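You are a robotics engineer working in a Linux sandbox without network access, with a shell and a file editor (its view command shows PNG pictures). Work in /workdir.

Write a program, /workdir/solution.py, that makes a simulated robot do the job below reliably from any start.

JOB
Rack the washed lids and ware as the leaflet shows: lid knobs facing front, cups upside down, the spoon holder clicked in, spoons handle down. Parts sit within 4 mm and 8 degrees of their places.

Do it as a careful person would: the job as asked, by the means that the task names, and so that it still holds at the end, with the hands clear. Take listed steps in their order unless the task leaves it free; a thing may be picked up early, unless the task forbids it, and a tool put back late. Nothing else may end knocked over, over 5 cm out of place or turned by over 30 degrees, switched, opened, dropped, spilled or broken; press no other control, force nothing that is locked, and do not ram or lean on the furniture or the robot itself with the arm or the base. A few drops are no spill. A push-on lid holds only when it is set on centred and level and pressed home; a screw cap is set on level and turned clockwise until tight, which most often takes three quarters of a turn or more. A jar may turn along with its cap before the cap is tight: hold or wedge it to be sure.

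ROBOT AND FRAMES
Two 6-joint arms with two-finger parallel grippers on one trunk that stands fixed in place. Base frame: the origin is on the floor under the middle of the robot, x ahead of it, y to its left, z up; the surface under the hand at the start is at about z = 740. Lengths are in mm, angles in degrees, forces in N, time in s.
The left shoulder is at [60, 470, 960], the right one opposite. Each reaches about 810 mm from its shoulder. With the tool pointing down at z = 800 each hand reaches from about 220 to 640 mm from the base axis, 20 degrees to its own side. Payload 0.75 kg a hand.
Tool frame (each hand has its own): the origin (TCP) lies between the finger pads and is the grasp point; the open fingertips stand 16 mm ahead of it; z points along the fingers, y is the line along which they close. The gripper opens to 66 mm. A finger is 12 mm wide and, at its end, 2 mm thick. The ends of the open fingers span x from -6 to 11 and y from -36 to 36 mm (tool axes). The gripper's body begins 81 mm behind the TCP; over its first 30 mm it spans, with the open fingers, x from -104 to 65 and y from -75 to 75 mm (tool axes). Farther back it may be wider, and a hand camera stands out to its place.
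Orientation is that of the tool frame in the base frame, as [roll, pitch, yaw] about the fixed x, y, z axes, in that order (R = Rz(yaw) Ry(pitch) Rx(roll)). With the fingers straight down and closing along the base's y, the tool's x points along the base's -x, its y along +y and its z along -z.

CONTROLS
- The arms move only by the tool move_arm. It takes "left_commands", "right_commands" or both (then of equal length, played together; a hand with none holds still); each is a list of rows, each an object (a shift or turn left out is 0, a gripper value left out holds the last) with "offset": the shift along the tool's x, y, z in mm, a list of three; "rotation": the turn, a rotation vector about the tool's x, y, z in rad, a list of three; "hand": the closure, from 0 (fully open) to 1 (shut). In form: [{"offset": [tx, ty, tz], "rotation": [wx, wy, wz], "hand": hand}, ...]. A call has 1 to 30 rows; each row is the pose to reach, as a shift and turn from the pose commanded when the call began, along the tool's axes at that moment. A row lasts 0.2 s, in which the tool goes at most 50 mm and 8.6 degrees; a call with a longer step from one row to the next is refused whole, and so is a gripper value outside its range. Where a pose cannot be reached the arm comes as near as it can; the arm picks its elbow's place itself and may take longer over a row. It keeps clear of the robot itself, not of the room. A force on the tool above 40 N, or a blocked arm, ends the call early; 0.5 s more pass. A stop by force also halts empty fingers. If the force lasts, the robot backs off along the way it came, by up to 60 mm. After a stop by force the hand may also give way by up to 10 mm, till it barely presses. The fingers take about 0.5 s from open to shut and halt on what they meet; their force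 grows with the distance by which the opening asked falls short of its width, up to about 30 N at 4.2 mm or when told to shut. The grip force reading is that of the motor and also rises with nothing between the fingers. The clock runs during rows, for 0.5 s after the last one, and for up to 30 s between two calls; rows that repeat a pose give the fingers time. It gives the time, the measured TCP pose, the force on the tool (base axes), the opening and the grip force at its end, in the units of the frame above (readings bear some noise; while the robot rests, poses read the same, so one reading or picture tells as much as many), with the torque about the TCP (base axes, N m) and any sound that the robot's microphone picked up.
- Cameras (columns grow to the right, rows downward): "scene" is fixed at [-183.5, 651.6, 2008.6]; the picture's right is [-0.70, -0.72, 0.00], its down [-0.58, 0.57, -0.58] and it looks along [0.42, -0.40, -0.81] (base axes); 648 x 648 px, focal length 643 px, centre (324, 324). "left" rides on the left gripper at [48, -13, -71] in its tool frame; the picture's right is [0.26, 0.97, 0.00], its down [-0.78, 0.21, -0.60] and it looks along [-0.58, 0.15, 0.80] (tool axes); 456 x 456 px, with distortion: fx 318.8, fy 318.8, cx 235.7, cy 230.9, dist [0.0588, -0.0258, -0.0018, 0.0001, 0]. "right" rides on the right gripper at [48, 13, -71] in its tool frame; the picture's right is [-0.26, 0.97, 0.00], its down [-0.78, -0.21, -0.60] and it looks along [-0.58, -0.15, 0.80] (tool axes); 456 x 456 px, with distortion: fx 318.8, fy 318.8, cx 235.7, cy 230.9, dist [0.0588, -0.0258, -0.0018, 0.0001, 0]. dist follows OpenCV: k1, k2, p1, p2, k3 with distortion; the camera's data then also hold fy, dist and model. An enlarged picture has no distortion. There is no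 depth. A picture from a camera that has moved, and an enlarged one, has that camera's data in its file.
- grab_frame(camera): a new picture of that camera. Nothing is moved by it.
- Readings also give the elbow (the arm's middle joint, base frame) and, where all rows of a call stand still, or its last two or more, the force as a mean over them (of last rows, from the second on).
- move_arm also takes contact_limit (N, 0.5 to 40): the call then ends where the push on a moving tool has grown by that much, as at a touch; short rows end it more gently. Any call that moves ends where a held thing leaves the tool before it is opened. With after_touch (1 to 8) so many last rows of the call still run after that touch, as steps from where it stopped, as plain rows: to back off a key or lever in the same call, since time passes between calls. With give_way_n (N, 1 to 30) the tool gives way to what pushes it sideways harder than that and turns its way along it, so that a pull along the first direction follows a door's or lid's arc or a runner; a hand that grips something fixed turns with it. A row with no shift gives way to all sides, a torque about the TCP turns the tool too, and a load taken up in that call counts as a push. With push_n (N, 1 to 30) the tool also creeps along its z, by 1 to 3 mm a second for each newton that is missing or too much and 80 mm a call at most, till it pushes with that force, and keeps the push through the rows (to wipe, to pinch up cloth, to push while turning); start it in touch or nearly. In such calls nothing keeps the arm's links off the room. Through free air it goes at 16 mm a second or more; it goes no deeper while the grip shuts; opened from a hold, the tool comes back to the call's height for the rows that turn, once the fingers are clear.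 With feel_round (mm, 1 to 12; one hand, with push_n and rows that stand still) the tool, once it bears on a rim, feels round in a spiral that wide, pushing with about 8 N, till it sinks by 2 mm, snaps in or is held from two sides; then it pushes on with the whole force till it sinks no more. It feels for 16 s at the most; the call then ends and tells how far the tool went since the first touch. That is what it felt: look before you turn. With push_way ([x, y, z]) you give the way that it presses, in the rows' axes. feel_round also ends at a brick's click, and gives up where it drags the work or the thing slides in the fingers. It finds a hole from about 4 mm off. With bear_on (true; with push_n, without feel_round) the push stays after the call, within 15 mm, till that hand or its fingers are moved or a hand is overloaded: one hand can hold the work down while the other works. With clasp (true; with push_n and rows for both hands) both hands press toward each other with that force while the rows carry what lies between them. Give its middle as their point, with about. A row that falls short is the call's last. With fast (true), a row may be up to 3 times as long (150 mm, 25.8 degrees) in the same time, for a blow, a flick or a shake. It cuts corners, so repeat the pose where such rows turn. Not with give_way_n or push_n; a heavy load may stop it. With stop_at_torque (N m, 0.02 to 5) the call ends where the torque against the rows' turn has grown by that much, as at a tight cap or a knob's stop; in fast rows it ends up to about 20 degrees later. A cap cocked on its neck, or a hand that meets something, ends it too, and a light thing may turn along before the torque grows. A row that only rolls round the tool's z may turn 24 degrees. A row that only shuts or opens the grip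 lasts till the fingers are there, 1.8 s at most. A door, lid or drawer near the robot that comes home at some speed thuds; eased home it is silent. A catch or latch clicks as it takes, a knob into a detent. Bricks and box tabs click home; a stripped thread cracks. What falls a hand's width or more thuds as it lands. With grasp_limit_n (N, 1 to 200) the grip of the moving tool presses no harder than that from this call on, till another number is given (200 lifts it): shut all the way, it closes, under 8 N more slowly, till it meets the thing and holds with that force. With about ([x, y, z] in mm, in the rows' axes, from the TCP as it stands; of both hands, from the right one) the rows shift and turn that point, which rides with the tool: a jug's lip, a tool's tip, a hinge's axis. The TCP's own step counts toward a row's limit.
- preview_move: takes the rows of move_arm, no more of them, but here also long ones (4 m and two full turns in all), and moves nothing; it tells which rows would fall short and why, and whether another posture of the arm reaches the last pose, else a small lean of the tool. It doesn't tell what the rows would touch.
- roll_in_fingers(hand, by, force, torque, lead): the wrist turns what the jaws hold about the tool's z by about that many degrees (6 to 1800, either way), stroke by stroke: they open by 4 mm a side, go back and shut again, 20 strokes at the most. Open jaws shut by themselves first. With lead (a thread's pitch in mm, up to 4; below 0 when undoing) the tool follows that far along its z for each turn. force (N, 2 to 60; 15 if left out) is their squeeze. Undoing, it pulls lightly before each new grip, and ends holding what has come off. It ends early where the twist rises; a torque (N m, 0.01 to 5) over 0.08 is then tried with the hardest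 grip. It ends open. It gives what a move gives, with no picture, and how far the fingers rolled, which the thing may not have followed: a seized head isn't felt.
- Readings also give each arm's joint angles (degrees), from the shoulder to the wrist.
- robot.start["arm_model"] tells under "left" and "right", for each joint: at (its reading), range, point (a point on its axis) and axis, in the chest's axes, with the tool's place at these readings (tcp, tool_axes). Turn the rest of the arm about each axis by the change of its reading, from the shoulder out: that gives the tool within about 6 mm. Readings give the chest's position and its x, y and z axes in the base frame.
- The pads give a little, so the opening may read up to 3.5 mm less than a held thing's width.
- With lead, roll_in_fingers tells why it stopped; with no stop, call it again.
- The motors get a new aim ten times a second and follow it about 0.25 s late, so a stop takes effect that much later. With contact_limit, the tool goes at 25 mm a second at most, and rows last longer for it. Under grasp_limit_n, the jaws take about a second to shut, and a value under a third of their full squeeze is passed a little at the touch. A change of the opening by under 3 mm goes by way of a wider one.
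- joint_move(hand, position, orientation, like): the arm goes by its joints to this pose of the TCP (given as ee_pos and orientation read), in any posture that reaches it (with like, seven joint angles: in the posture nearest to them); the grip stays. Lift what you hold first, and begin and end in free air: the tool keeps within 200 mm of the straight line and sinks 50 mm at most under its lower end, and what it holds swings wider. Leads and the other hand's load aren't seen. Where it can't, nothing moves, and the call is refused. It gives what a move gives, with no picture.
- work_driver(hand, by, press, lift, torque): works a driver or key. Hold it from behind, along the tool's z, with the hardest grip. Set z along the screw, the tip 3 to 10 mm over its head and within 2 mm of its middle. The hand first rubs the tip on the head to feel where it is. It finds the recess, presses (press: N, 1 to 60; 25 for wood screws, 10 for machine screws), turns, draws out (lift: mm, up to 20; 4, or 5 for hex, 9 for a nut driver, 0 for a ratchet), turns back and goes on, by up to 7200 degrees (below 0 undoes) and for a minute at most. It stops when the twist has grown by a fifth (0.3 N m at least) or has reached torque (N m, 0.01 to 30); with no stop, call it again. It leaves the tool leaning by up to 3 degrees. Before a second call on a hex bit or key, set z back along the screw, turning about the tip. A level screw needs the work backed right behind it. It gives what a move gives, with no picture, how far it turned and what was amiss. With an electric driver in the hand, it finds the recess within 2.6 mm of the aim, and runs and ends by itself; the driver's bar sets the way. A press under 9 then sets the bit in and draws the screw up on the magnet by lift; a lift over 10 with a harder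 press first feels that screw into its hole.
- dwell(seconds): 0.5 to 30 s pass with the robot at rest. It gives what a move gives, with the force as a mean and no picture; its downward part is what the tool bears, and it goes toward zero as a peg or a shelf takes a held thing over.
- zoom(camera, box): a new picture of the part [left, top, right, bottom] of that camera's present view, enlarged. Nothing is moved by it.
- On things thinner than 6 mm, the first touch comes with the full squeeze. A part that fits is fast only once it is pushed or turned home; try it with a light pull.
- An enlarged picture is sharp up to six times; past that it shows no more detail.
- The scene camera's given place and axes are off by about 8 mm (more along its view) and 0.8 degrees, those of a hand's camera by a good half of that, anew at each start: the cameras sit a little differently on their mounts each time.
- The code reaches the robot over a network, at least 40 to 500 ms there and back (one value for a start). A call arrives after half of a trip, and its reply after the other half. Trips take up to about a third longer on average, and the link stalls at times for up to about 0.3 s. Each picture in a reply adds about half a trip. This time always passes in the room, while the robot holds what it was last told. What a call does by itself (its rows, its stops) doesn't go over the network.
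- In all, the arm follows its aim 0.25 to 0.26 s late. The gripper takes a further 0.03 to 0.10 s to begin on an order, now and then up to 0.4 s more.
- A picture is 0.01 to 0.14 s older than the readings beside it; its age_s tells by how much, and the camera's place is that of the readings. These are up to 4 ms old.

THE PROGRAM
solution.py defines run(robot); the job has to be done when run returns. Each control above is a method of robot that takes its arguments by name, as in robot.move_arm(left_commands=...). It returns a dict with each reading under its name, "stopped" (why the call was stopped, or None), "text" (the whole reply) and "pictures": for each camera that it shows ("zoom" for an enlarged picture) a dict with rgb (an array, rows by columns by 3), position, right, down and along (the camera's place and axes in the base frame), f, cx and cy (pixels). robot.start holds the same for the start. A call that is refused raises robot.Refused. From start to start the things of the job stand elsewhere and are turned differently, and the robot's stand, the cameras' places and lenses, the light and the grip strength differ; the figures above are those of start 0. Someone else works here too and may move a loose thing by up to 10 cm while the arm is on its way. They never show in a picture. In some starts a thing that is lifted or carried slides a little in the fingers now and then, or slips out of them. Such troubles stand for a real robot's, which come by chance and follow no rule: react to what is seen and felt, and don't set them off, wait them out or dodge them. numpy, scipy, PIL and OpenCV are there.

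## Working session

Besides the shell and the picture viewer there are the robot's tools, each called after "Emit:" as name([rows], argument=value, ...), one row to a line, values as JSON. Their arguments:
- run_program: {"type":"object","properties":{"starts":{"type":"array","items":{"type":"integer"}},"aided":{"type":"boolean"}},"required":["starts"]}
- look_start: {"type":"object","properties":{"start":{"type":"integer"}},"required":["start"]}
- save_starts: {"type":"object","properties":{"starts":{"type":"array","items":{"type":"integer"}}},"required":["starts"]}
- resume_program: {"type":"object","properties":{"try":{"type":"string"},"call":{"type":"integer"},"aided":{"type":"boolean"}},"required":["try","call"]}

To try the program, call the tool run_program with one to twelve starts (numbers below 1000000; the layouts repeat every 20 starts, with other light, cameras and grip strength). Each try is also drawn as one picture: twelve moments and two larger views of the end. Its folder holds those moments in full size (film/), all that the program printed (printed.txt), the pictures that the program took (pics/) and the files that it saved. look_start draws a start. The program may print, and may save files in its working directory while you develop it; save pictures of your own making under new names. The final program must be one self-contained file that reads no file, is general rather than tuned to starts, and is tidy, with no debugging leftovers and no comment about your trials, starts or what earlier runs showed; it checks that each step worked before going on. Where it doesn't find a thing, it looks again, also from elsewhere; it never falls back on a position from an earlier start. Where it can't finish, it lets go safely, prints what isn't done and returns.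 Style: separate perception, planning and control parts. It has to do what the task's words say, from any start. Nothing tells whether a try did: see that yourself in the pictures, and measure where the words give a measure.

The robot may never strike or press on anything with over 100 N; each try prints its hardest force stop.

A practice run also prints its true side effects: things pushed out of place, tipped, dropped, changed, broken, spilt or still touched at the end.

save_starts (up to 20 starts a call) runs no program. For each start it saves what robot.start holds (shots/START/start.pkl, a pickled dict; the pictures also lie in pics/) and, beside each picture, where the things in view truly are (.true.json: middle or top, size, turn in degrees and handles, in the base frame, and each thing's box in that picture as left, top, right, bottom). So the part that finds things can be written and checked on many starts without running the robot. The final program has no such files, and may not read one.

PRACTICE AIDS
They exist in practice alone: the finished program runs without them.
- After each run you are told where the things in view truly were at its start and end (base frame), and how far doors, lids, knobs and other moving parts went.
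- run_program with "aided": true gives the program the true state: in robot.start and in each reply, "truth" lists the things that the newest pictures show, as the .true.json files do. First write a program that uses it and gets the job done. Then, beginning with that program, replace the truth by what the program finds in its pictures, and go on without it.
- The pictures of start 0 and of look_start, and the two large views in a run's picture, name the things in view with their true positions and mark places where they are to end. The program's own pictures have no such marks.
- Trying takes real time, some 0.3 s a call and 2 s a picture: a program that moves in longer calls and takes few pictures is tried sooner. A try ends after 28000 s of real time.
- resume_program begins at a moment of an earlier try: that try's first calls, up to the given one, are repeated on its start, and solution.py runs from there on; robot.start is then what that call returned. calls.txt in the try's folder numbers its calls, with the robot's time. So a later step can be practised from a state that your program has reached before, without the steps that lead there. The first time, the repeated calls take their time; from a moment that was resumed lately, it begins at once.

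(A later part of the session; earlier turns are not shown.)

```bash
cd /workdir/dev; cat src/10_geometry.py src/20_robot.py src/30_things.py
```

```text
"""Racks a plate, three lids, a spoon holder, four spoons, three tumblers and two bowls as the leaflet shows.

Parts of this file: geometry, measures, perception, planning, control, and the job itself.
Lengths are in mm, angles in degrees unless a name says otherwise; poses are 4 x 4 matrices.
"""
import itertools
import math

import cv2
import numpy as np
from scipy import ndimage
from scipy.sparse import csgraph
from scipy.spatial.transform import Rotation

# ======================================================================================================================
# Geometry
# ======================================================================================================================

EX, EY, EZ = np.eye(3)
DEG = math.pi / 180
norm = np.linalg.norm


def unit(v):
    v = np.asarray(v, float)
    return v / np.maximum(norm(v, axis=-1, keepdims=True), 1e-9)


def shift(x=0.0, y=0.0, z=0.0):
    pose = np.eye(4)
    pose[:3, 3] = x, y, z
    return pose


def turn(axis, angle):
    """Rotation about the axis 0, 1 or 2; an array of angles gives an array of poses."""
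    angle = np.asarray(angle, float) * DEG
    i, j = (axis + 1) % 3, (axis + 2) % 3
    pose = np.zeros(angle.shape + (4, 4))
    pose[..., axis, axis] = pose[..., 3, 3] = 1
    pose[..., i, i] = pose[..., j, j] = np.cos(angle)
    pose[..., j, i] = np.sin(angle)
    pose[..., i, j] = -pose[..., j, i]
    return pose


def rot_x(angle):
    return turn(0, angle)


def rot_y(angle):
    return turn(1, angle)


def rot_z(angle):
    return turn(2, angle)


def frame(origin, z, x=None):
    """The pose at origin whose z is the given one and whose x is nearest to the given one."""
    z = unit(z)
    if x is None:
        x = EX if abs(z[0]) < 0.9 else EY
    y = unit(np.cross(z, x))
    pose = shift(*origin)
    pose[:3, :3] = np.c_[np.cross(y, z), y, z]
    return pose


def inverse(pose):
    out = np.zeros_like(pose)
    out[..., :3, :3] = np.swapaxes(pose[..., :3, :3], -1, -2)
    out[..., :3, 3] = -np.einsum("...ij,...j->...i", out[..., :3, :3], pose[..., :3, 3])
    out[..., 3, 3] = 1
    return out


def apply(pose, points):
    """Points (n, 3) under one pose or under each of many; a single point (3,) under one pose."""
    points = np.asarray(points, float)
    if points.ndim == 1:
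        return pose[..., :3, :3] @ points + pose[..., :3, 3]
    return points @ np.swapaxes(pose[..., :3, :3], -1, -2) + pose[..., None, :3, 3]


def from_twist(twist):
    """Pose from [shift, rotation vector in degrees]."""
    twist = np.asarray(twist, float)
    pose = np.zeros(twist.shape[:-1] + (4, 4))
    pose[..., :3, :3] = Rotation.from_rotvec(twist[..., 3:] * DEG).as_matrix()
    pose[..., :3, 3] = twist[..., :3]
    pose[..., 3, 3] = 1
    return pose


def to_twist(pose):
    return np.concatenate([pose[..., :3, 3], Rotation.from_matrix(pose[..., :3, :3]).as_rotvec() / DEG], -1)


def between(a, b, share):
    """The pose that share of the straight way from a to b."""
    return a @ from_twist(np.multiply.outer(share, to_twist(inverse(a) @ b)))


def angle_between(a, b):
    return math.acos(np.clip(unit(a) @ unit(b), -1, 1)) / DEG


def heading(pose):
    return math.atan2(pose[1, 0], pose[0, 0]) / DEG


def circle(count):
    angle = (np.arange(count) + 0.5) * 2 * math.pi / count
    return np.c_[np.cos(angle), np.sin(angle), np.zeros(count)]


def grid(*ranges):
    return np.array(list(itertools.product(*ranges)), float)


class Solids:
    """A set of boxes and cylinders, for distances and lines of sight. A cylinder's axis is its own z."""

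    def __init__(self, poses=(), halves=(), rounds=()):
        self.poses = np.reshape(poses, (-1, 4, 4))
        self.halves = np.reshape(halves, (-1, 3))
        self.rounds = np.array(rounds, bool)

    @staticmethod
    def box(corner, opposite):
        corner, opposite = np.array(corner, float), np.array(opposite, float)
        return Solids(shift(*(corner + opposite) / 2), abs(opposite - corner) / 2, [False])

    @staticmethod
    def rod(start, end, radius):
        start, end = np.array(start, float), np.array(end, float)
        return Solids(frame((start + end) / 2, end - start), [radius, radius, norm(end - start) / 2], [True])

    @staticmethod
    def disc(radius, low, high):
        return Solids.rod([0, 0, low], [0, 0, high], radius)

    @staticmethod
    def join(parts):
        parts = [Solids(), *parts]
        return Solids(*(np.concatenate([getattr(p, key) for p in parts]) for key in ("poses", "halves", "rounds")))

    def __add__(self, other):
        return Solids.join([self, other])

    def moved(self, pose):
        return Solids(pose @ self.poses, self.halves, self.rounds)

    def grown(self, by):
        return Solids(self.poses, np.maximum(self.halves + by, 0.01), self.rounds)

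    def only(self, chosen):
        return Solids(self.poses[chosen], self.halves[chosen], self.rounds[chosen])

    def _local(self, points):
        return (points[None] - self.poses[:, None, :3, 3]) @ self.poses[:, :3, :3]

    def distances(self, points):
        """Signed distance of each point from each solid, as (solids, points)."""
        local = abs(self._local(points))
        local[self.rounds, :, 0] = np.hypot(local[self.rounds, :, 0], local[self.rounds, :, 1])
        local[self.rounds, :, 1] = -1e6
        local -= self.halves[:, None]
        return norm(np.maximum(local, 0), axis=2) + np.minimum(local.max(2), 0)

    def gap(self, balls, far=60.0):
        """The least distance, at most far, from balls given as rows [x, y, z, radius]."""
        if not len(balls) or not len(self.rounds):
            return far
        middle = (balls[:, :3].min(0) + balls[:, :3].max(0)) / 2
        extent = (norm(balls[:, :3] - middle, axis=1) + balls[:, 3]).max()
        near = self.only(self.distances(middle[None])[:, 0] < extent + far)
        return float((near.distances(balls[:, :3]) - balls[:, 3]).min(initial=far))

    def hide(self, eye, points):
        """Which of the points are hidden from the eye."""
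        if not len(points) or not len(self.rounds):
            return np.zeros(len(points), bool)
        start = self._local(eye[None])
        way = self._local(points) - start
        way[abs(way) < 1e-9] = 1e-9
        first, second = (-self.halves[:, None] - start) / way, (self.halves[:, None] - start) / way
        enter, leave = np.minimum(first, second).max(2), np.maximum(first, second).min(2)
        a = (way[..., :2] ** 2).sum(2)
        b = (way[..., :2] * start[..., :2]).sum(2)
        root = b * b - a * ((start[..., :2] ** 2).sum(2) - self.halves[:, :1] ** 2)
        half = np.sqrt(np.maximum(root, 0))
        rounds = self.rounds[:, None]
        enter = np.where(rounds, np.maximum(enter, (-b - half) / a), enter)
        leave = np.where(rounds, np.minimum(leave, (-b + half) / a), leave)
        return ((enter < leave) & (enter < 1) & (leave > 0)).any(0)


def ball_chain(start, end, first_radius, last_radius, count):
    share = np.linspace(0, 1, count)[:, None]
    return (1 - share) * np.r_[start, first_radius] + share * np.r_[end, last_radius]


def ball_ring(radius, height, ball, count):
    return np.c_[circle(count) * radius + [0, 0, height], np.full(count, ball)]


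def move_balls(pose, balls):
    return np.c_[apply(pose, balls[:, :3]), balls[:, 3]]


# ======================================================================================================================
# Measures of the robot
# ======================================================================================================================

SIDES = ("left", "right")
MIRROR = {"left": -1, "right": 1}
DOWN = rot_y(180)
JOINT_LOW = np.array([-175.0, -104, 2, -175, -105, -175])
JOINT_HIGH = np.array([175.0, 70, 178, 175, 126, 175])
JOINT_AXES = (2, 1, 1, 0, 1, 0)
UPPER_ARM, ELBOW_OFFSET, FOREARM, HAND_LENGTH = 300.0, 59.55, 300.0, 200.0
LINKS = [np.eye(4), np.eye(4), shift(ELBOW_OFFSET, 0, UPPER_ARM) @ rot_y(-90), shift(200), shift(100), shift(70)]
FLANGE_TO_TOOL = shift(130) @ rot_y(90)
LINK_MASSES = [(1, 0.79, (20, 0, 260)), (2, 0.32, (105, 0, 0)), (3, 0.41, (51, 0, 0)), (4, 0.115, (47, 0, 10)),
               (5, 0.59, (66, 0, 14))]
FULL_OPENING = 66.0
FINGERTIP, PAD_MIDDLE = 16.0, 2.5  # along the tool's z and x


def other(side):
    return SIDES[1 - SIDES.index(side)]


def shoulder_pose(side):
    return shift(60, -470 * MIRROR[side], 960)


def camera_mount(side):
    """A hand camera's nominal pose in the tool frame."""
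    sign = MIRROR[side]
    return frame([48.0, 12.7 * sign, -70.7], [-0.5767, -0.1528 * sign, 0.8026], [-0.2561 * sign, 0.9666, 0])


def link_poses(joints):
    """Poses of the six links and the tool in the shoulder's frame, as (..., 7, 4, 4)."""
    joints = np.asarray(joints, float)
    poses, pose = [], np.eye(4)
    for i, (link, axis) in enumerate(zip(LINKS, JOINT_AXES)):
        pose = pose @ link @ turn(axis, joints[..., i])
        poses.append(pose)
    return np.stack(poses + [pose @ FLANGE_TO_TOOL], -3)


def tool_pose(joints):
    return link_poses(joints)[..., 6, :, :]


def solve_joints(pose):
    """Both wrist postures (..., 2, 6) that give a tool pose in the shoulder's frame; NaN where it is out of reach."""
    wrist = pose[..., :3, 3] - HAND_LENGTH * pose[..., :3, 2]
    out = np.hypot(wrist[..., 0], wrist[..., 1])
    span = np.hypot(out, wrist[..., 2])
    upper, bend = math.hypot(UPPER_ARM, ELBOW_OFFSET), math.atan2(ELBOW_OFFSET, UPPER_ARM) / DEG
    span = np.where((span > 30) & (span < upper + FOREARM), span, np.nan)
    waist = np.arctan2(wrist[..., 1], wrist[..., 0]) / DEG
    rise = np.arctan2(wrist[..., 2], out) + np.arccos((upper ** 2 + span ** 2 - FOREARM ** 2) / (2 * upper * span))
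    shoulder = 90 - bend - rise / DEG
    elbow = 180 + bend - np.arccos((upper ** 2 + FOREARM ** 2 - span ** 2) / (2 * upper * FOREARM)) / DEG
    rest = rot_y(90 - shoulder - elbow) @ rot_z(-waist) @ pose @ rot_y(-90)
    return np.stack([np.stack([waist, shoulder, elbow,
                               np.arctan2(sign * rest[..., 1, 0], -sign * rest[..., 2, 0]) / DEG,
                               sign * np.arccos(np.clip(rest[..., 0, 0], -1, 1)) / DEG,
                               np.arctan2(sign * rest[..., 0, 1], sign * rest[..., 0, 2]) / DEG], -1)
                     for sign in (1, -1)], -2)


def nearest_joints(pose, near):
    """The posture for a pose that is nearest to the given one, its rolls unwrapped towards it."""
    options = near + (solve_joints(pose) - near + 180) % 360 - 180
    return options[np.argmin(np.nan_to_num(abs(options - near).sum(1), nan=1e9))]


def gravity_torques(joints):
    """What the arm's own weight puts on each joint, in N m."""
    poses = link_poses(joints)
    torques = np.zeros(6)
    for link, mass, centre in LINK_MASSES:
        levers = (apply(poses[link], centre) - poses[:link + 1, :3, 3]) / 1000
        axes = poses[np.arange(link + 1), :3, JOINT_AXES[:link + 1]]
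        torques[:link + 1] += (np.cross(levers, [0, 0, -9.81 * mass]) * axes).sum(1)
    return torques


def finger_struts(opening):
    """Each finger is a wedge-shaped frame of two struts. Gives their tips, middles and roots in the tool frame."""
    return [np.array([[tip, sign * (opening / 2 + 1.3), 14.0], [middle, sign * (opening / 2 + 7), -10],
                      [root, sign * (opening / 2 + 16), -52]])
            for sign in (-1, 1) for tip, middle, root in ((-1.0, -7.0, -18.0), (6.0, 12.0, 26.0))]


def finger_balls(opening):
    parts = []
    for tip, middle, root in finger_struts(opening):
        parts += [ball_chain(tip, middle, 2.0, 5.5, 7)[:-1], ball_chain(middle, root, 5.5, 10.0, 6)]
    side = opening / 2 + 15
    return np.vstack(parts + [np.c_[grid([-10, 16], [-side, side], [-68]), np.full(4, 13)]])


def hand_balls(side):
    """The gripper without its fingers: rail, motor, bracket and camera."""
    return np.vstack([np.c_[grid([-10, 14], np.linspace(-60, 60, 7), [-92]), np.full(14, 19)],
                      np.c_[grid([-21, 25], [-69, 69], [-83, -101]), np.full(8, 9)],
                      ball_chain([0, 0, -120], [0, 0, -200], 35, 36, 4), [[-48, 0, -120, 20]],
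                      np.c_[grid([-91, -72], [-9, 9], [-110, -126]), np.full(8, 18)],
                      ball_chain([32, 13 * MIRROR[side], -85], [55, 13 * MIRROR[side], -81], 10, 14, 2)])


def hand_solids(opening):
    """The gripper as something that blocks the view, in the tool frame."""
    parts = [Solids.box([-28, -76, -108], [32, 76, -76]), Solids.box([-108, -23, -140], [-40, 23, -95]),
             Solids.rod([0, 0, -108], [0, 0, -200], 35)]
    for tip, middle, root in finger_struts(opening):
        parts += [Solids.rod(tip + 3 * EZ, (tip + middle) / 2, 4.5), Solids.rod((tip + middle) / 2, middle, 7),
                  Solids.rod(middle, (middle + root) / 2, 9.5), Solids.rod((middle + root) / 2, root - 12 * EZ, 12)]
    return Solids.join(parts)


def limb_ends(links):
    """Upper arm, elbow and forearm as (start, end, radius), from the link poses."""
    bend = apply(links[1], [0, 0, UPPER_ARM])
    points = links[:, :3, 3]
    return [(points[1], bend, 40), (bend, points[2], 50), (points[2], apply(links[2], [240, 0, 0]), 42),
            (apply(links[2], [200, 0, 0]), apply(links[3], [125, 0, 0]), 46)]


# ======================================================================================================================
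# Measures of the things. A thing's frame has z up and its origin in the middle of its foot; a spoon's lies in its middle.
# ======================================================================================================================

class Shape:
    """What a thing looks like and what room it takes.

    lines:  samples of its edges: point, tangent, the normals of the two faces, whether it shows as a crease, and shade
            (1 where the thing is lighter than what lies beside it, -1 where darker, 0 where that is not known).
    flanks: its cones, whose outline depends on the eye: start, end, both radii, number of samples and shade.
    solids and balls: its bulk at rest and when carried; core: what of it hides its own edges.
    """

    def __init__(self, parts, solids, balls=None, core=None):
        self.lines = np.vstack([lines for lines, _ in parts])
        self.flanks = [flank for _, flanks in parts for flank in flanks]
        self.solids, self.balls, self.core = solids, balls, core or Solids()

    def edges(self, eye):
        """The edges that an eye in the shape's frame sees: points, tangents, outward directions, shades, and which are outline."""
        lines = self.lines
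        first, second = (((eye - lines[:, :3]) * lines[:, k:k + 3]).sum(1) > 0 for k in (6, 9))
        outward = lines[:, 9:12] + lines[:, 6:9] * (1 - lines[:, 12:13] * (first == second)[:, None])
        rows = [np.c_[lines[:, :6], outward, lines[:, 13], first != second][(first != second) | (first & (lines[:, 12] > 0))]]
        for start, end, low, high, count, shade in self.flanks:
            axis, length = unit(end - start), norm(end - start)
            level = (eye - start) @ axis
            toward = eye - start - level * axis
            cosine = (low + (high - low) * level / length) / max(norm(toward), 1e-6)
            for sign in (-1, 1) if abs(cosine) < 0.95 else ():
                out = cosine * unit(toward) + sign * math.sqrt(1 - cosine ** 2) * np.cross(axis, unit(toward))
                foot, head = start + low * out, end + high * out
                points = foot + ((np.arange(count) + 0.5) / count)[:, None] * (head - foot)
                rows.append(np.c_[points, np.tile(np.r_[unit(head - foot), np.cross(unit(head - foot), np.cross(out, axis)), shade, 1], (count, 1))])
        rows = np.vstack(rows)
        rows = rows[~self.core.hide(eye, rows[:, :3] + 0.5 * rows[:, 6:9] + 2 * unit(eye - rows[:, :3]))]
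        return rows[:, :3], rows[:, 3:6], rows[:, 6:9], rows[:, 9], rows[:, 10]


def edge_samples(points, tangents, first, second, crease, shade):
    return np.column_stack([np.broadcast_to(v, np.shape(points)) for v in (points, tangents, first, second)]
                           + [np.full(len(points), float(v)) for v in (crease, shade)])


def lathe(profile, creases=(), shade=0, centre=(0, 0, 0), density=1.0):
    """The edges of a turned body. Its profile of (radius, height) runs upward on the outside."""
    profile, centre = np.array(profile, float), np.array(centre, float)
    steps = np.diff(profile, axis=0)
    normals = unit(steps[:, ::-1] * [1, -1])
    lines = [np.zeros((0, 14))]
    for i in range(1, len(profile) - 1):
        if i in creases or steps[i] @ normals[i - 1] < 0:
            out = circle(int(density * np.clip(1.5 * profile[i, 0], 24, 96)))
            first, second = (out * n[0] + EZ * n[1] for n in normals[i - 1:i + 1])
            lines.append(edge_samples(centre + out * profile[i, 0] + EZ * profile[i, 1], np.cross(EZ, out), first, second,
                                      i in creases, shade))
    flanks = [(centre + EZ * a[1], centre + EZ * b[1], a[0], b[0], round(density * norm(b - a) / 5), shade)
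              for a, b in zip(profile, profile[1:]) if b[1] - a[1] > 1.5 and density * norm(b - a) > 4]
    return np.vstack(lines), flanks


def flat_outline(corners, spacing, shade=0, both_sides=False):
    """The edges of an upward face, whose corners run anticlockwise."""
    corners, lines = np.array(corners, float), []
    for a, b in zip(corners, np.roll(corners, -1, 0)):
        count = max(1, round(norm(b - a) / spacing))
        points, out = a + ((np.arange(count) + 0.5) / count)[:, None] * (b - a), np.cross(unit(b - a), EZ)
        lines.append(edge_samples(points, unit(b - a), EZ, -EZ if both_sides else out, True, shade))
    return np.vstack(lines), []


def box_top(corner, opposite, spacing, shade=0):
    (x0, y0, _), (x1, y1, z) = np.minimum(corner, opposite), np.maximum(corner, opposite)
    return flat_outline([[x0, y0, z], [x1, y0, z], [x1, y1, z], [x0, y1, z]], spacing, shade)


# The rack's x points to the back and its y to the left; its origin lies on the counter under its middle.
RACK_FLOOR, RAIL_TOP, RAIL_SPREAD, SLOT_Y, BAR_THICKNESS = 14.0, 26.5, 35.0, 87.0, 6.0
SLOTS = [(111.8, 30.0, 77.0, 30.8, 92.7), (49.8, 21.0, 75.0, 30.6, 90.6),  # x, distance of the two bars,
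         (-15.2, 21.0, 63.0, 29.3, 77.4), (-80.3, 21.0, 51.0, 27.5, 63.7)]  # half length, top of bars, top of posts
TALL_PEGS = [(51.7, -53.2), (51.7, -139.3), (-28.3, -139.3)]
SHORT_PEGS = [(-103.3, -53.3), (-103.3, -139.8)]
SEAT = np.array([115.8, -99.2, 0.0])
SEAT_TOP = 22.7


def make_rack():
    boxes, rods = [], []
    for x, spacing, half, bar, post in SLOTS:
        for u in (x - spacing / 2, x + spacing / 2):
            boxes.append(([u - BAR_THICKNESS / 2, SLOT_Y - half, 6], [u + BAR_THICKNESS / 2, SLOT_Y + half, bar]))
            rods += [([u, SLOT_Y + v, bar - 8], [u, SLOT_Y + v, post], 3.05, 10) for v in (-half, half)]
    boxes += [([-110, SLOT_Y + v - 2, 6], [131, SLOT_Y + v + 2, RAIL_TOP]) for v in (-RAIL_SPREAD, RAIL_SPREAD)]
    for end in (-1, 1):
        boxes.append((SEAT + [-17.8, end * 71.25, 6], SEAT + [17.8, end * 74.85, SEAT_TOP]))
        boxes += [(SEAT + [u * 14.2, end * 49.8, 6], SEAT + [u * 17.8, end * 71.25, SEAT_TOP]) for u in (-1, 1)]
    for pegs, foot, shoulder, level, top, count in ((TALL_PEGS, 16.0, 10.8, 59.2, 67.0, 8), (SHORT_PEGS, 17.7, 13.8, 28.0, 35.4, 3)):
        for (x, y), way in itertools.product(pegs, (EX, EY, -EX, -EY)):
            rods.append(([x, y, 15] + foot * way, [x, y, level] + shoulder * way, 2.5, count))
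            rods.append(([x, y, top] + way, [x, y, top] + 7 * way, 2.5, 2))
    parts = [box_top(a, b, 6, 1) for a, b in boxes]
    parts.append((np.zeros((0, 14)), [(np.array(a, float), np.array(b, float), r, r, count, 1) for a, b, r, count in rods]))
    wires = Solids.join([Solids.box(a, b) for a, b in boxes] + [Solids.rod(a, b, r) for a, b, r, _ in rods])
    walls = Solids.join([Solids.box([-150, -190, 0], [150, 190, RACK_FLOOR])]
                        + [Solids.box([s * 141, -190, 0], [s * 150, 190, 36]) for s in (-1, 1)]
                        + [Solids.box([-150, s * 181, 0], [150, s * 190, 36]) for s in (-1, 1)])
    return Shape(parts, wires + walls, core=wires + walls.grown(-1).only(slice(1, None)))


def make_lid(radius, height):
    rim = [(radius - 12, 2.8), (radius - 0.6, 2.9), (radius, 5), (radius - 0.6, 6.9), (radius - 12, 7)]
    lip = [(radius - 20, 0), (radius - 14, 0.1), (radius - 14, 2.8)]
    dome = [(radius - 20, 7)] + [(r, 9 + (height - 39) * (1 - (r * r - 280) / ((radius - 21.5) ** 2 - 280)))
                                 for r in np.linspace(radius - 21.5, 16.7, 4)]
    knob = [(r, height - d) for r, d in ((16.7, 29.7), (16.7, 25.7), (11, 21), (11, 14.4), (20.3, 8.8), (20.5, 6), (20.2, 3.6), (14, 0.9), (0, 0))]
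    head = Solids.disc(20.5, height - 10.5, height - 1) + Solids.disc(11, 20, height - 10) + Solids.disc(16.7, 10, height - 24)
    steel = Solids.disc(radius, 2.8, 7) + Solids.disc(radius - 14, 0, 7) + Solids.disc(radius - 22, 5, 11) + Solids.disc(0.5 * radius, 8, height - 33)
    balls = np.vstack([ball_ring(radius - 2.2, 5, 2.2, 72), ball_ring(radius - 17.5, 3.5, 3.5, 36), ball_ring(0.45 * radius, 9, 8, 12),
                       ball_ring(14, height - 6, 6.5, 10), [[0, 0, height - 24, 14]]])
    return Shape([lathe(rim), lathe(lip), lathe(dome), lathe(knob, shade=-1, density=2)], head + steel, balls, (head + steel).grown(-1.2))


def make_cup(mouth, shoulder, top, height):
    """A tumbler or a bowl, upside down."""
    levels = np.linspace(0, height, round(height / 12) + 1)
    radii = np.interp(levels, [0, height - 2.6], [mouth, shoulder])
    solids = Solids.join(Solids.disc((r0 + r1) / 2, z0, z1) for r0, r1, z0, z1 in zip(radii, radii[1:], levels, levels[1:]))
    balls = np.vstack([ball_ring(r - 4, np.clip(z, 4, height - 4), 4, 18) for r, z in zip(radii, levels)])
    profile = [(0, 0), (mouth, 0), (shoulder, height - 2.6), (top, height), (0, height)]
    return Shape([lathe(profile, creases=(2, 3), density=1.5)], solids, balls)


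def make_plate():
    profile = [(0, 0), (79.5, 0), (83, 2.7), (88, 15.9), (85, 16), (80.2, 3), (0, 3)]
    wall = Solids.join(Solids.box([82, -10, 0], [88, 10, 16]).moved(rot_z(a)) for a in range(0, 360, 12))
    balls = np.vstack([ball_ring(80, 3, 3, 64), ball_ring(85, 13, 3, 64), ball_ring(60, 4, 4, 24), ball_ring(30, 4, 4, 12)])
    lines, _ = lathe(profile, creases=(3, 4), density=1.5)
    return Shape([(lines, [])], Solids.disc(83, 0, 3) + wall, balls, Solids.disc(81, 0.5, 3) + Solids.disc(83, 3, 6))


TUBES = (-54.0, -18.0, 18.0, 54.0)
HOLDER_HEIGHT, HOLDER_BASE = 66.0, 8.0


def make_holder():
    tube = [(12.6, HOLDER_BASE + 2), (12.6, 65), (11, HOLDER_HEIGHT), (7.75, 62.4), (7.75, 60)]
    parts = [lathe(tube, creases=(1, 3), centre=(x, 0, 0)) for x in TUBES]
    for lines, _ in parts:
        lines[:, 6:12] = np.tile(unit(lines[:, 6:9] + lines[:, 9:12] + 3 * EZ), 2)
    foot = [[-70.3, -13.4], [70.3, -13.4], [70.3, 13.4], [-70.3, 13.4]]
    lower, _ = flat_outline(np.c_[foot, np.full(4, 0.5)], 5)
    lower[:, 6:9], lower[:, 12] = -EZ, 0
    parts += [flat_outline(np.c_[foot, np.full(4, HOLDER_BASE - 0.4)], 5), (lower, [])]
    tubes = Solids.join(Solids.rod([x, 0, 0], [x, 0, HOLDER_HEIGHT], 12.6) for x in TUBES)
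    rest = Solids.box([-70.5, -13.5, 0], [70.5, 13.5, HOLDER_BASE]) + Solids.box([-54, -2, 0], [54, 2, 62])
    balls = np.vstack([np.c_[grid(TUBES, [0], [20, 37, 54]), np.full(12, 12.6)],
                       np.c_[grid(np.linspace(-66.5, 66.5, 12), [-9.5, 9.5], [4]), np.full(24, 4)]])
    return Shape(parts, tubes + rest, balls, (tubes.moved(shift(z=-4)) + rest).grown(-0.5))


SPOON_HALF = 70.5


def make_spoon():
    handle = [(29, 3.2), (0, 4.3), (-67, 4.3), (-SPOON_HALF, 1.2)]
    angles = np.radians(np.linspace(-158, 158, 32))
    bowl = np.c_[50 + 20.5 * np.cos(angles), 13.3 * np.sin(angles)]
    corners = np.vstack([handle, np.array(handle[::-1]) * [1, -1], bowl])
    solids = Solids.box([-SPOON_HALF, -4.3, -1], [30, 4.3, 1]) + Solids.rod([45, 0, -3], [45, 0, 3], 13.3) \
        + Solids.rod([58, 0, -3], [58, 0, 3], 12.3)
    balls = np.vstack([np.c_[grid(np.linspace(-68.5, 28, 17), [-2.3, 2.3], [0]), np.full(34, 2)],
                       np.c_[(bowl[::2] - [50, 0]) * 0.82 + [50, 0], np.zeros(16), np.full(16, 3)]])
    return Shape([flat_outline(np.c_[corners, np.zeros(len(corners))], 3.5, both_sides=True)], solids, balls)


RACK = make_rack()
LID_SIZES = {"large lid": (86.0, 54.2), "medium lid": (74.0, 51.8), "small lid": (62.0, 49.4)}
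CUP_SIZES = {"tumbler": (31.0, 23.25, 20.0, 85.0), "bowl": (29.0, 24.9, 22.0, 34.0)}
SHAPES = {"plate": make_plate(), "holder": make_holder(), "spoon": make_spoon(),
          **{kind: make_lid(*size) for kind, size in LID_SIZES.items()},
          **{kind: make_cup(*size) for kind, size in CUP_SIZES.items()}}
COUNTER, TRAY = 740.0, 4.0
REST_HEIGHTS = {"spoon": 15.0, "tumbler": 2.0, "bowl": 2.0}  # a spoon lies on rails, a cup on a tray or beside it

# The parts that show best from above: their heights over the thing's foot, and the headings that look different.
MARK_LEVELS = {"plate": (15,), "holder": (64,), "spoon": (0,), "tumbler": (84,), "bowl": (33,),
               **{kind: (5, height - 6) for kind, (_, height) in LID_SIZES.items()}}
HEADINGS = {"holder": range(0, 180, 4), "spoon": range(0, 360, 4)}
LEAST_SUPPORT = {"tumbler": 0.55, "bowl": 0.58, "spoon": 0.76, "holder": 0.77}  # bare steel mirrors what lies beside it
WARE = {"left": {"large lid": 1, "medium lid": 1, "small lid": 1, "tumbler": 3},
        "right": {"plate": 1, "holder": 1, "bowl": 2, "spoon": 4}}


class Place:
    """Where a thing is to go, as a pose in the rack's frame, and from how high it is let down there.

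    What stands on edge falls against one side of its slot. It is set down nearer to that side, so that it stays upright.
    """

    def __init__(self, kind, name, pose, rise, nearer=0.0):
        self.kind, self.name, self.pose, self.rise, self.aim = kind, name, pose, rise, shift(nearer) @ pose


def leaflet_places():
    """The places in the leaflet's order."""
    on_edge = [("plate", 8.0, 107.0, 55, 2.2), ("large lid", 3.5, 105.0, 55, -2.2), ("medium lid", 3.5, 92.0, 50, -2.2),
               ("small lid", 3.5, 78.0, 45, -2.2)]
    slots = [Place(kind, f"slot {i + 1}", shift(SLOTS[i][0] + behind, SLOT_Y, height) @ rot_y(-90), rise, nearer)
             for i, (kind, behind, height, rise, nearer) in enumerate(on_edge)]
    seat = shift(*SEAT) @ shift(z=RACK_FLOOR) @ rot_z(90)
    tubes = [Place("spoon", f"tube {i + 1}", seat @ shift(x, 0, HOLDER_BASE + SPOON_HALF) @ rot_z(-90) @ rot_y(-90), 72)
             for i, x in enumerate(TUBES[::-1])]
    tall = [Place("tumbler", f"tall peg {i + 1}", shift(x, y, RACK_FLOOR), 70) for i, (x, y) in enumerate(TALL_PEGS)]
    short = [Place("bowl", f"short peg {i + 1}", shift(x, y, RACK_FLOOR), 40) for i, (x, y) in enumerate(SHORT_PEGS)]
    return slots + [Place("holder", "seat", seat, 25)] + tubes + tall + short
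```

```bash
cd /workdir/dev; cat src/40_perception.py src/45_finding.py
```

```text
# ======================================================================================================================
# Perception
# ======================================================================================================================

def camera_pose(picture):
    left, _, right = np.linalg.svd(np.c_[picture["right"], picture["down"], picture["along"]])
    pose = shift(*picture["position"])
    pose[:3, :3] = left @ right
    return pose


def sample(image, pixels):
    """The image's values at pixels of any array shape; zero outside it."""
    flat = np.reshape(pixels, (-1, 2)).astype(np.float32)
    padded = np.pad(flat, ((0, -len(flat) % 1024), (0, 0))).reshape(-1, 1024, 2)
    values = cv2.remap(image, padded, None, cv2.INTER_LINEAR)
    return values.reshape(-1, *image.shape[2:])[:len(flat)].reshape(pixels.shape[:-1] + image.shape[2:])


def gradients(image, smoothing):
    smooth = cv2.GaussianBlur(image, (0, 0), smoothing)
    return cv2.Sobel(smooth, cv2.CV_32F, 1, 0, scale=1 / 8), cv2.Sobel(smooth, cv2.CV_32F, 0, 1, scale=1 / 8)


def edge_field(gx, gy, faint):
    """Each pixel's edge as a vector at twice its angle, whose length tends to 1 for edges stronger than faint."""
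    field = np.dstack([(gx * gx - gy * gy).sum(2), 2 * (gx * gy).sum(2)])
    return field / ((gx * gx + gy * gy).sum(2, keepdims=True) + np.float32(faint ** 2))


def doubled(normals):
    return np.stack([normals[..., 0] ** 2 - normals[..., 1] ** 2, 2 * normals[..., 0] * normals[..., 1]], -1)


class Camera:
    """The lens that took a picture, a true pose for it, and the parts of the robot that stand in its way."""

    def __init__(self, picture, pose, blockers=Solids()):
        self.pose, self.eye, self.blockers = pose, pose[:3, 3], blockers
        self.focal, self.centre = picture["f"], np.array([picture["cx"], picture["cy"]]) - 0.5
        self.lens, self.size = picture.get("dist"), np.array(np.shape(picture["rgb"])[1::-1])

    def project(self, points):
        local = (points - self.eye) @ self.pose[:3, :3]
        flat = local[..., :2] / np.maximum(local[..., 2:], 1.0)
        if self.lens is not None:
            k1, k2, p1, p2, _ = self.lens
            x, y = flat[..., 0], flat[..., 1]
            square = np.minimum(x * x + y * y, 1.6)
            gain = 1 + k1 * square + k2 * square ** 2
            flat = np.stack([x * gain + 2 * p1 * x * y + p2 * (square + 2 * x * x),
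                             y * gain + 2 * p2 * x * y + p1 * (square + 2 * y * y)], -1)
        return flat * self.focal + self.centre

    def sees(self, points, others=Solids()):
        pixels = self.project(points)
        seen = ((pixels > 3) & (pixels < self.size - 4)).all(1)
        seen &= (points - self.eye) @ self.pose[:3, 2] > 20
        near = points[seen] + 1.5 * unit(self.eye - points[seen])
        seen[seen] = ~(self.blockers + others).hide(self.eye, near)
        return seen


class View(Camera):
    """A picture with its camera."""

    def __init__(self, picture, pose, blockers):
        super().__init__(picture, pose, blockers)
        self.rgb = np.asarray(picture["rgb"], np.float32)[..., :3]
        self.gx, self.gy = gradients(self.rgb, 0.8)
        self.faint = 1.0 + 2.5 * np.percentile(norm(np.dstack([self.gx, self.gy])[::3, ::3], axis=2), 30)
        self.fields = {}

    def field(self, blur):
        """The edge field, blurred by so many pixels but kept at its height."""
        blur = 2 ** (round(2 * math.log2(max(blur, 0.7))) / 2)
        if blur not in self.fields:
            self.fields[blur] = cv2.GaussianBlur(edge_field(self.gx, self.gy, 1.5 * self.faint), (0, 0), blur) * math.hypot(1, blur / 1.5)
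        return self.fields[blur]


class Outline:
    """The edges of a shape that one view should show when the shape is near a pose."""

    def __init__(self, shape, pose, view, others):
        self.view = view
        points, tangents, outward, shades, outmost = shape.edges(apply(inverse(pose), view.eye))
        seen = view.sees(apply(pose, points), others)
        self.share = seen.sum() / max(len(seen), 1)
        self.points, self.tangents = points[seen], tangents[seen]
        pixels, normals = self.trace(pose)
        signs = np.sign(((view.project(apply(pose, self.points + 0.1 * outward[seen])) - pixels) * normals).sum(1))
        self.shades, self.outs = shades[seen] * signs, outmost[seen] * (shades[seen] == 0) * signs
        self.distance = np.median(norm(apply(pose, self.points) - view.eye, axis=1)) if seen.any() else 1000.0
        self.scale = view.focal / self.distance

    def __len__(self):
        return len(self.points)

    def trace(self, poses, every=1):
        points, tangents = self.points[::every], self.tangents[::every]
        pixels = self.view.project(apply(poses, points))
        along = self.view.project(apply(poses, points + 0.1 * tangents)) - pixels
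        return pixels, unit(along[..., ::-1] * [1, -1])

    def scores(self, poses, blur):
        """How well the picture's edges agree with the shape at each pose, with a leeway of blur millimetres.

        An edge just outside the outline counts against a pose: the outline then lies on something that the steel mirrors.
        """
        every = 1 + len(self) // 160
        pixels, normals = self.trace(poses, every)
        field, ways = self.view.field(blur * self.scale), doubled(normals)
        outside = pixels + normals * self.outs[::every, None] * max((1.6 + 1.6 * blur) * self.scale, 3.0)
        beyond = np.maximum((sample(field, outside) * ways).sum(-1), 0) * abs(self.outs[::every])
        return ((sample(field, pixels) * ways).sum(-1) - OUTSIDE * beyond).mean(-1)

    def match(self, pose, reach):
        """The picture's edge beside each point: where it is, its normal, how far off it is, and whether there is one."""
        pixels, normals = self.trace(pose)
        steps = np.arange(-reach - 0.5, reach + 0.6, 0.5)
        spots = pixels[:, None] + steps[:, None] * normals[:, None]
        gx, gy = sample(self.view.gx, spots), sample(self.view.gy, spots)
        nx, ny = normals[:, 0, None, None], normals[:, 1, None, None]
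        across = gx * nx + gy * ny
        strength = norm(across, axis=2)
        middle = strength[:, 1:-1]
        peaks = (middle >= strength[:, :-2]) & (middle > strength[:, 2:]) & (middle > self.view.faint)
        peaks &= ((strength > 1.7 * norm(gx * ny - gy * nx, axis=2)) & (across.sum(2) * self.shades[:, None] <= 0))[:, 1:-1]
        merit = peaks * np.sqrt(middle) * np.exp(-(steps[1:-1] / reach) ** 2)
        rows, best = np.arange(len(self)), merit.argmax(1) + 1
        before, at, after = (strength[rows, best + k] for k in (-1, 0, 1))
        offsets = steps[best] + 0.25 * (before - after) / np.minimum(before - 2 * at + after, -1e-6)
        found = merit.max(1) > 0
        offsets = np.where(found, offsets, 0)
        return pixels + offsets[:, None] * normals, normals, offsets, found


OUTSIDE = 0.6


class Fit:
    """The pose near a guess at which a shape's edges lie best on those in some views.

    The guess may be off by spread (three shifts, three turns) in the frame pivot, and each camera a little off its place.
    support is the share of the edges in view that were found, seen how much of the shape was in view, summed over the
    views, and covariance is in the pivot's axes.
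    """

    def __init__(self, shape, guess, spread, views, others=Solids(), pivot=None, search=True, leeway=1.0):
        self.shape, self.guess, self.views, self.others, self.leeway = shape, guess, views, others, leeway
        self.spread = np.maximum(np.array(spread, float), 1e-3)
        self.pivot = guess if pivot is None else pivot
        reaches = (2.5, 2.0, 1.2, 0.9) if search else (5.0, 4.0, 3.0, 2.0, 1.5, 1.0)
        results = [self.refine(start, reaches) for start in (self.search() if search else [np.zeros(6)])]
        self.score, self.twist, self.covariance, self.supports, shares = max(results, key=lambda result: result[0])
        self.pose, self.seen = self.pose_at(self.twist), float(np.sum(shares))
        self.support = float(np.dot(self.supports, shares)) / max(self.seen, 1e-6)

    def pose_at(self, twists):
        return self.pivot @ from_twist(twists) @ inverse(self.pivot) @ self.guess

    def outlines(self, twist):
        outlines = {k: Outline(self.shape, self.pose_at(twist), view, self.others) for k, view in enumerate(self.views)}
        return {k: outline for k, outline in outlines.items() if len(outline) >= 12}

    def unlikelihood(self, twists):
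        return 0.012 * np.log1p((twists / self.spread) ** 2).sum(-1)

    def search(self):
        """Tries many poses, keeps the best and scatters new ones ever closer round them. Gives a few that differ."""
        random = np.random.default_rng(0)
        twists = random.normal(size=(1500, 6)) * self.spread * random.choice([0.3, 0.6, 1.0, 1.6], (1500, 1))
        best, levers = np.zeros((1, 6)), np.array([1, 1, 1, 0.8, 0.8, 0.8])
        for blur, scatter in ((2.4, 0.35), (1.4, 0.25), (0.9, 0.15), (0.7, 0.0)):
            poses, outlines = self.pose_at(twists), self.outlines(best[0]).values()
            scores = sum(o.scores(poses, blur) * o.share for o in outlines) / max(sum(o.share for o in outlines), 1e-6)
            ranked, best = twists[np.argsort(self.unlikelihood(twists) - scores)], []
            while len(ranked) and len(best) < 20:
                best.append(ranked[0])
                ranked = ranked[norm((ranked - ranked[0]) * levers, axis=1) > (1.0 if scatter else 2.0)]
            steps = random.normal(size=(35 * len(best), 6)) * np.minimum(self.spread, 8) * scatter
            twists = np.vstack([best, np.repeat(best, 35, 0) + steps * random.choice([0.4, 1.0], (len(steps), 1))])
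        return best[:4]

    def refine(self, twist, reaches):
        """Matches edges and solves for the pose and the cameras' shifts, within ever fewer millimetres."""
        values = np.r_[twist, np.zeros(3 * len(self.views))]
        distances = np.array([norm(view.eye - self.guess[:3, 3]) for view in self.views])
        spreads = np.r_[self.spread, np.outer(0.003 * np.minimum(distances, 400) * self.leeway + 1e-3, [1, 1, 3]).ravel()]

        def seen_from(k, values):
            moved = np.zeros(values.shape[:-1] + (6,))
            moved[..., :3] = values[..., 6 + 3 * k:9 + 3 * k] @ self.views[k].pose[:3, :3].T
            return from_twist(moved) @ self.pose_at(values[..., :6])

        for step, reach in enumerate(reaches):
            outlines = self.outlines(values[:6]) if step % 2 == 0 else outlines
            pixels = {k: reach * max(1.5, 0.8 * o.scale) for k, o in outlines.items()}
            matches = {k: o.match(seen_from(k, values), pixels[k]) for k, o in outlines.items()}
            for _ in range(2):
                information, pull = np.diag(spreads ** -2), values / spreads ** 2
                for k, (targets, normals, _, found) in matches.items():
                    outline, varied = outlines[k], np.r_[:6, 6 + 3 * k:9 + 3 * k]
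                    poses = seen_from(k, values + np.vstack([np.zeros(len(values)), 0.01 * np.eye(len(values))[varied]]))
                    errors = ((outline.view.project(apply(poses, outline.points)) - targets) * normals).sum(2)[:, found]
                    slopes = (errors[1:] - errors[0]) / 0.01
                    weights = 1 / (1 + (errors[0] / (0.35 * pixels[k])) ** 2) / max(1.2, 0.8 * outline.scale) ** 2
                    information[np.ix_(varied, varied)] += (slopes * weights) @ slopes.T
                    pull[varied] += (slopes * weights) @ errors[0]
                covariance = np.linalg.inv(information)
                values = values - covariance @ pull
        shares = [outline.share for outline in outlines.values()]
        score = sum(o.scores(seen_from(k, values), 0.5) * o.share for k, o in outlines.items()) / max(sum(shares), 1e-6)
        score -= self.unlikelihood(values[:6]) + 0.004 * ((values[6:] / spreads[6:]) ** 2).sum()
        return score, values[:6], covariance[:6, :6], [match[3].mean() for match in matches.values()], shares


def align_rack(guess, view, window, rolls, depths=(0,)):
    """Swings a guess about the camera, by up to window degrees, till the rack's white wires lie on those in the picture."""
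    outline = Outline(RACK, guess, view, Solids())
    margin, size = int(view.focal * math.tan(window * DEG)), view.rgb.shape[:2]
    best = (0.0, guess)
    if len(outline) < 100:
        return best
    light = np.log(view.rgb.mean(2) + 20)
    slopes = [np.pad(g, margin) for g in gradients(light, max(1.0, 1.2 * outline.scale))]
    for roll, depth in itertools.product(rolls, depths):
        moved = shift(z=depth) @ rot_z(roll)
        pixels, normals = outline.trace(view.pose @ moved @ inverse(view.pose) @ guess)
        columns, rows = np.clip(np.round(pixels).astype(int), 0, np.array(size[::-1]) - 1).T
        scores = 0
        for k in (0, 1):
            template = np.zeros(size, np.float32)
            np.add.at(template, (rows, columns), -normals[:, k] * outline.shades)
            scores = scores + cv2.matchTemplate(slopes[k], template, cv2.TM_CCORR)
        row, column = np.unravel_index(scores.argmax(), scores.shape)
        if scores[row, column] > best[0]:
            middle = np.r_[(pixels.mean(0) - view.centre) / view.focal, 1]
            swing = np.cross(unit(middle), unit(middle + np.array([column - margin, row - margin, 0]) / view.focal))
            best = (scores[row, column], view.pose @ from_twist(np.r_[0, 0, 0, swing / DEG]) @ moved @ inverse(view.pose) @ guess)
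    return best


def sight_rack(guess, view, window, others=Solids()):
    """The rack's pose as one view shows it, from a guess that may be off by window degrees as seen from the camera."""
    if window > 0.4:
        rolls = np.arange(-int(0.4 * window), int(0.4 * window) + 1) * 2.0
        guess = align_rack(guess, view, window, rolls, (-14, 0, 14) if window > 5 else (0,))[1]
    return Fit(RACK, guess, [15, 15, 15, 3, 3, 3], [view], others, pivot=view.pose, search=False, leeway=0.0)


class Calibration:
    """Where the arms, their cameras and the rack truly are, worked out from how the hand cameras see the rack.

    The world frame is the base frame, set level and with z = 0 on the counter. The unknowns are the rack's place, the
    trunk's height and lean, and for each arm the seat of its shoulder, the offsets of its joints and the seat of its camera.
    """

    ARM_SPREADS = [1.2, 1.2, 1.2, 0.12, 0.12, 0.01] + [1.5, 1.5, 2.0, 3.5, 3.5, 3.5] + [4.0, 4.0, 4.0, 0.5, 0.5, 0.5]
    SPREADS = np.array([25.0, 25.0, 4.0] + [3.0, 0.3, 0.3] + 2 * ARM_SPREADS)

    def __init__(self):
        self.values, self.covariance = np.zeros(len(self.SPREADS)), np.diag(self.SPREADS ** 2)
        self.first_rack, self.sightings = np.eye(4), []

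    def _arm(self, side, values):
        values = self.values if values is None else values
        return values[..., 6 + 18 * SIDES.index(side):][..., :18], values

    def trunk(self, values=None):
        values = self.values if values is None else values
        return shift(z=960 - COUNTER) @ from_twist(values[..., [3, 3, 3, 4, 5, 5]] * [0, 0, 1, 1, 1, 0]) @ shift(z=-960)

    def rack(self, values=None):
        values = self.values if values is None else values
        return self.first_rack @ from_twist(values[..., [0, 1, 1, 2, 2, 2]] * [1, 1, 0, 0, 0, 1])

    def shoulder(self, side, values=None):
        arm, values = self._arm(side, values)
        return self.trunk(values) @ shoulder_pose(side) @ from_twist(arm[..., :6])

    def offsets(self, side, values=None):
        return self._arm(side, values)[0][..., 6:12]

    def mount(self, side, values=None):
        return from_twist(self._arm(side, values)[0][..., 12:]) @ camera_mount(side)

    def camera(self, side, readings, values=None):
        return self.shoulder(side, values) @ tool_pose(readings + self.offsets(side, values)) @ self.mount(side, values)

    def _varied(self):
        return self.values + np.vstack([np.zeros(len(self.values)), np.diag(self.SPREADS) * 1e-3])

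    def slopes(self, side, readings):
        """How the camera's pose against the rack changes with each unknown, in the camera's axes."""
        values = self._varied()
        poses = inverse(self.rack(values)) @ self.camera(side, readings, values)
        return to_twist(inverse(poses[0]) @ poses[1:]).T / (self.SPREADS * 1e-3)

    def doubt(self, side, readings):
        """By how many degrees the rack may lie off its expected place in the picture."""
        slopes = self.slopes(side, readings)
        spreads = np.sqrt(np.diag(slopes @ self.covariance @ slopes.T))
        return norm(spreads[:2]) / 330 / DEG + spreads[3:].max()

    def add(self, side, readings, camera_in_rack, covariance):
        self.sightings.append((side, readings, camera_in_rack, covariance + np.diag([0.3] * 3 + [0.05] * 3) ** 2))
        for step in range(5):
            information, pull = np.diag(self.SPREADS ** -2), self.values / self.SPREADS ** 2
            self.misfits = []
            for side, readings, seen, noise in self.sightings:
                error = to_twist(inverse(seen) @ inverse(self.rack()) @ self.camera(side, readings))
                weight = np.linalg.inv(noise)
                self.misfits.append(math.sqrt(error @ weight @ error))
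                weight = weight / (1 + (self.misfits[-1] / 5) ** 2 if step > 1 else 1)
                slopes = self.slopes(side, readings)
                information, pull = information + slopes.T @ weight @ slopes, pull + slopes.T @ weight @ error
            self.covariance = np.linalg.inv(information)
            self.values = self.values - self.covariance @ pull


class Chart:
    """The edges that some views show on level planes over an area, given by its corner's pose and its size."""

    PITCH = 1.25

    def __init__(self, views, corner, size):
        self.views, self.corner = views, corner
        self.spots = np.stack(np.meshgrid(*(np.arange(0, length, self.PITCH) for length in size)), -1)

    def layer(self, height):
        """The mean edge field on one plane. Edges at that height fall on each other; the rest are smeared."""
        points = apply(self.corner, np.dstack([self.spots, np.full(self.spots.shape[:2], height)]))
        coarse, total, count = points[::5, ::5], 0.0, 0.6
        for view in self.views:
            seen = view.sees(coarse.reshape(-1, 3)).reshape(coarse.shape[:2]).astype(np.float32)
            seen = cv2.erode(cv2.resize(seen, points.shape[1::-1]), np.ones((5, 5)))[..., None]
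            scale = self.PITCH * view.focal / norm(points.mean((0, 1)) - view.eye)
            total = total + seen * edge_field(*gradients(sample(view.rgb, view.project(points)), 0.8), view.faint * scale)
            count = count + seen
        return cv2.GaussianBlur(np.float32(total / count), (0, 0), 1.0)

    def candidates(self, kind):
        """Poses at which a thing of this kind may stand, the likeliest first."""
        foot = REST_HEIGHTS.get(kind, TRAY)
        points, tangents, *_ = SHAPES[kind].edges(1e4 * EZ + 1)
        layers = [(self.layer(foot + level), abs(points[:, 2] - level) < 4) for level in MARK_LEVELS[kind]]
        half = int(norm(points[:, :2], axis=1).max() / self.PITCH) + 2
        best, headings = np.zeros((2,) + self.spots.shape[:2], np.float32)
        for angle in HEADINGS.get(kind, [0]):
            scores = 0
            for field, chosen in layers:
                columns, rows = np.round(apply(rot_z(angle), points[chosen])[:, :2] / self.PITCH).astype(int).T + half
                kernel = np.zeros((2 * half + 1, 2 * half + 1, 2), np.float32)
                np.add.at(kernel, (rows, columns), -doubled(apply(rot_z(angle), tangents[chosen])) / chosen.sum())
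                scores += sum(cv2.filter2D(field[..., k], -1, kernel[..., k], borderType=cv2.BORDER_CONSTANT) for k in (0, 1))
            headings[scores > best] = angle
            best = np.maximum(best, scores)
        peaks = np.argwhere((best == ndimage.maximum_filter(best, 17)) & (best > 0))
        return [self.corner @ shift(*self.spots[row, column], foot) @ rot_z(headings[row, column])
                for row, column in peaks[np.argsort(-best[tuple(peaks.T)])]]


def fit_resting(kind, guess, views, others, search=True):
    """The pose of a thing that stands level near a guess."""
    return Fit(SHAPES[kind], guess, [3, 3, 2, 0.3, 0.3, 2.5 if kind in HEADINGS else 0], views, others, search=search)


def convincing(kind, fit):
    return bool(fit.seen > 0.45 and fit.support > LEAST_SUPPORT.get(kind, 0.72))


def find_things(kind, count, chart, others):
    """Up to so many poses at which things of a kind are seen to stand, clear of other things and of each other."""
    def clear(pose):
        return others.gap(move_balls(pose, SHAPES[kind].balls)) > -3

    guesses = itertools.islice(filter(clear, chart.candidates(kind)), 5 * count + 3)
    fits = [fit_resting(kind, guess, chart.views, others, search=False) for guess in guesses]
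    poses = []
    for fit in sorted(fits, key=lambda f: -f.support * min(f.seen, 1.5) ** 0.3):
        if len(poses) < count and fit.support > 0.5 and clear(fit.pose):
            fit = fit_resting(kind, fit.pose, chart.views, others)
            if convincing(kind, fit):
                poses.append(fit.pose)
                others = others + SHAPES[kind].solids.moved(fit.pose)
    return poses
```

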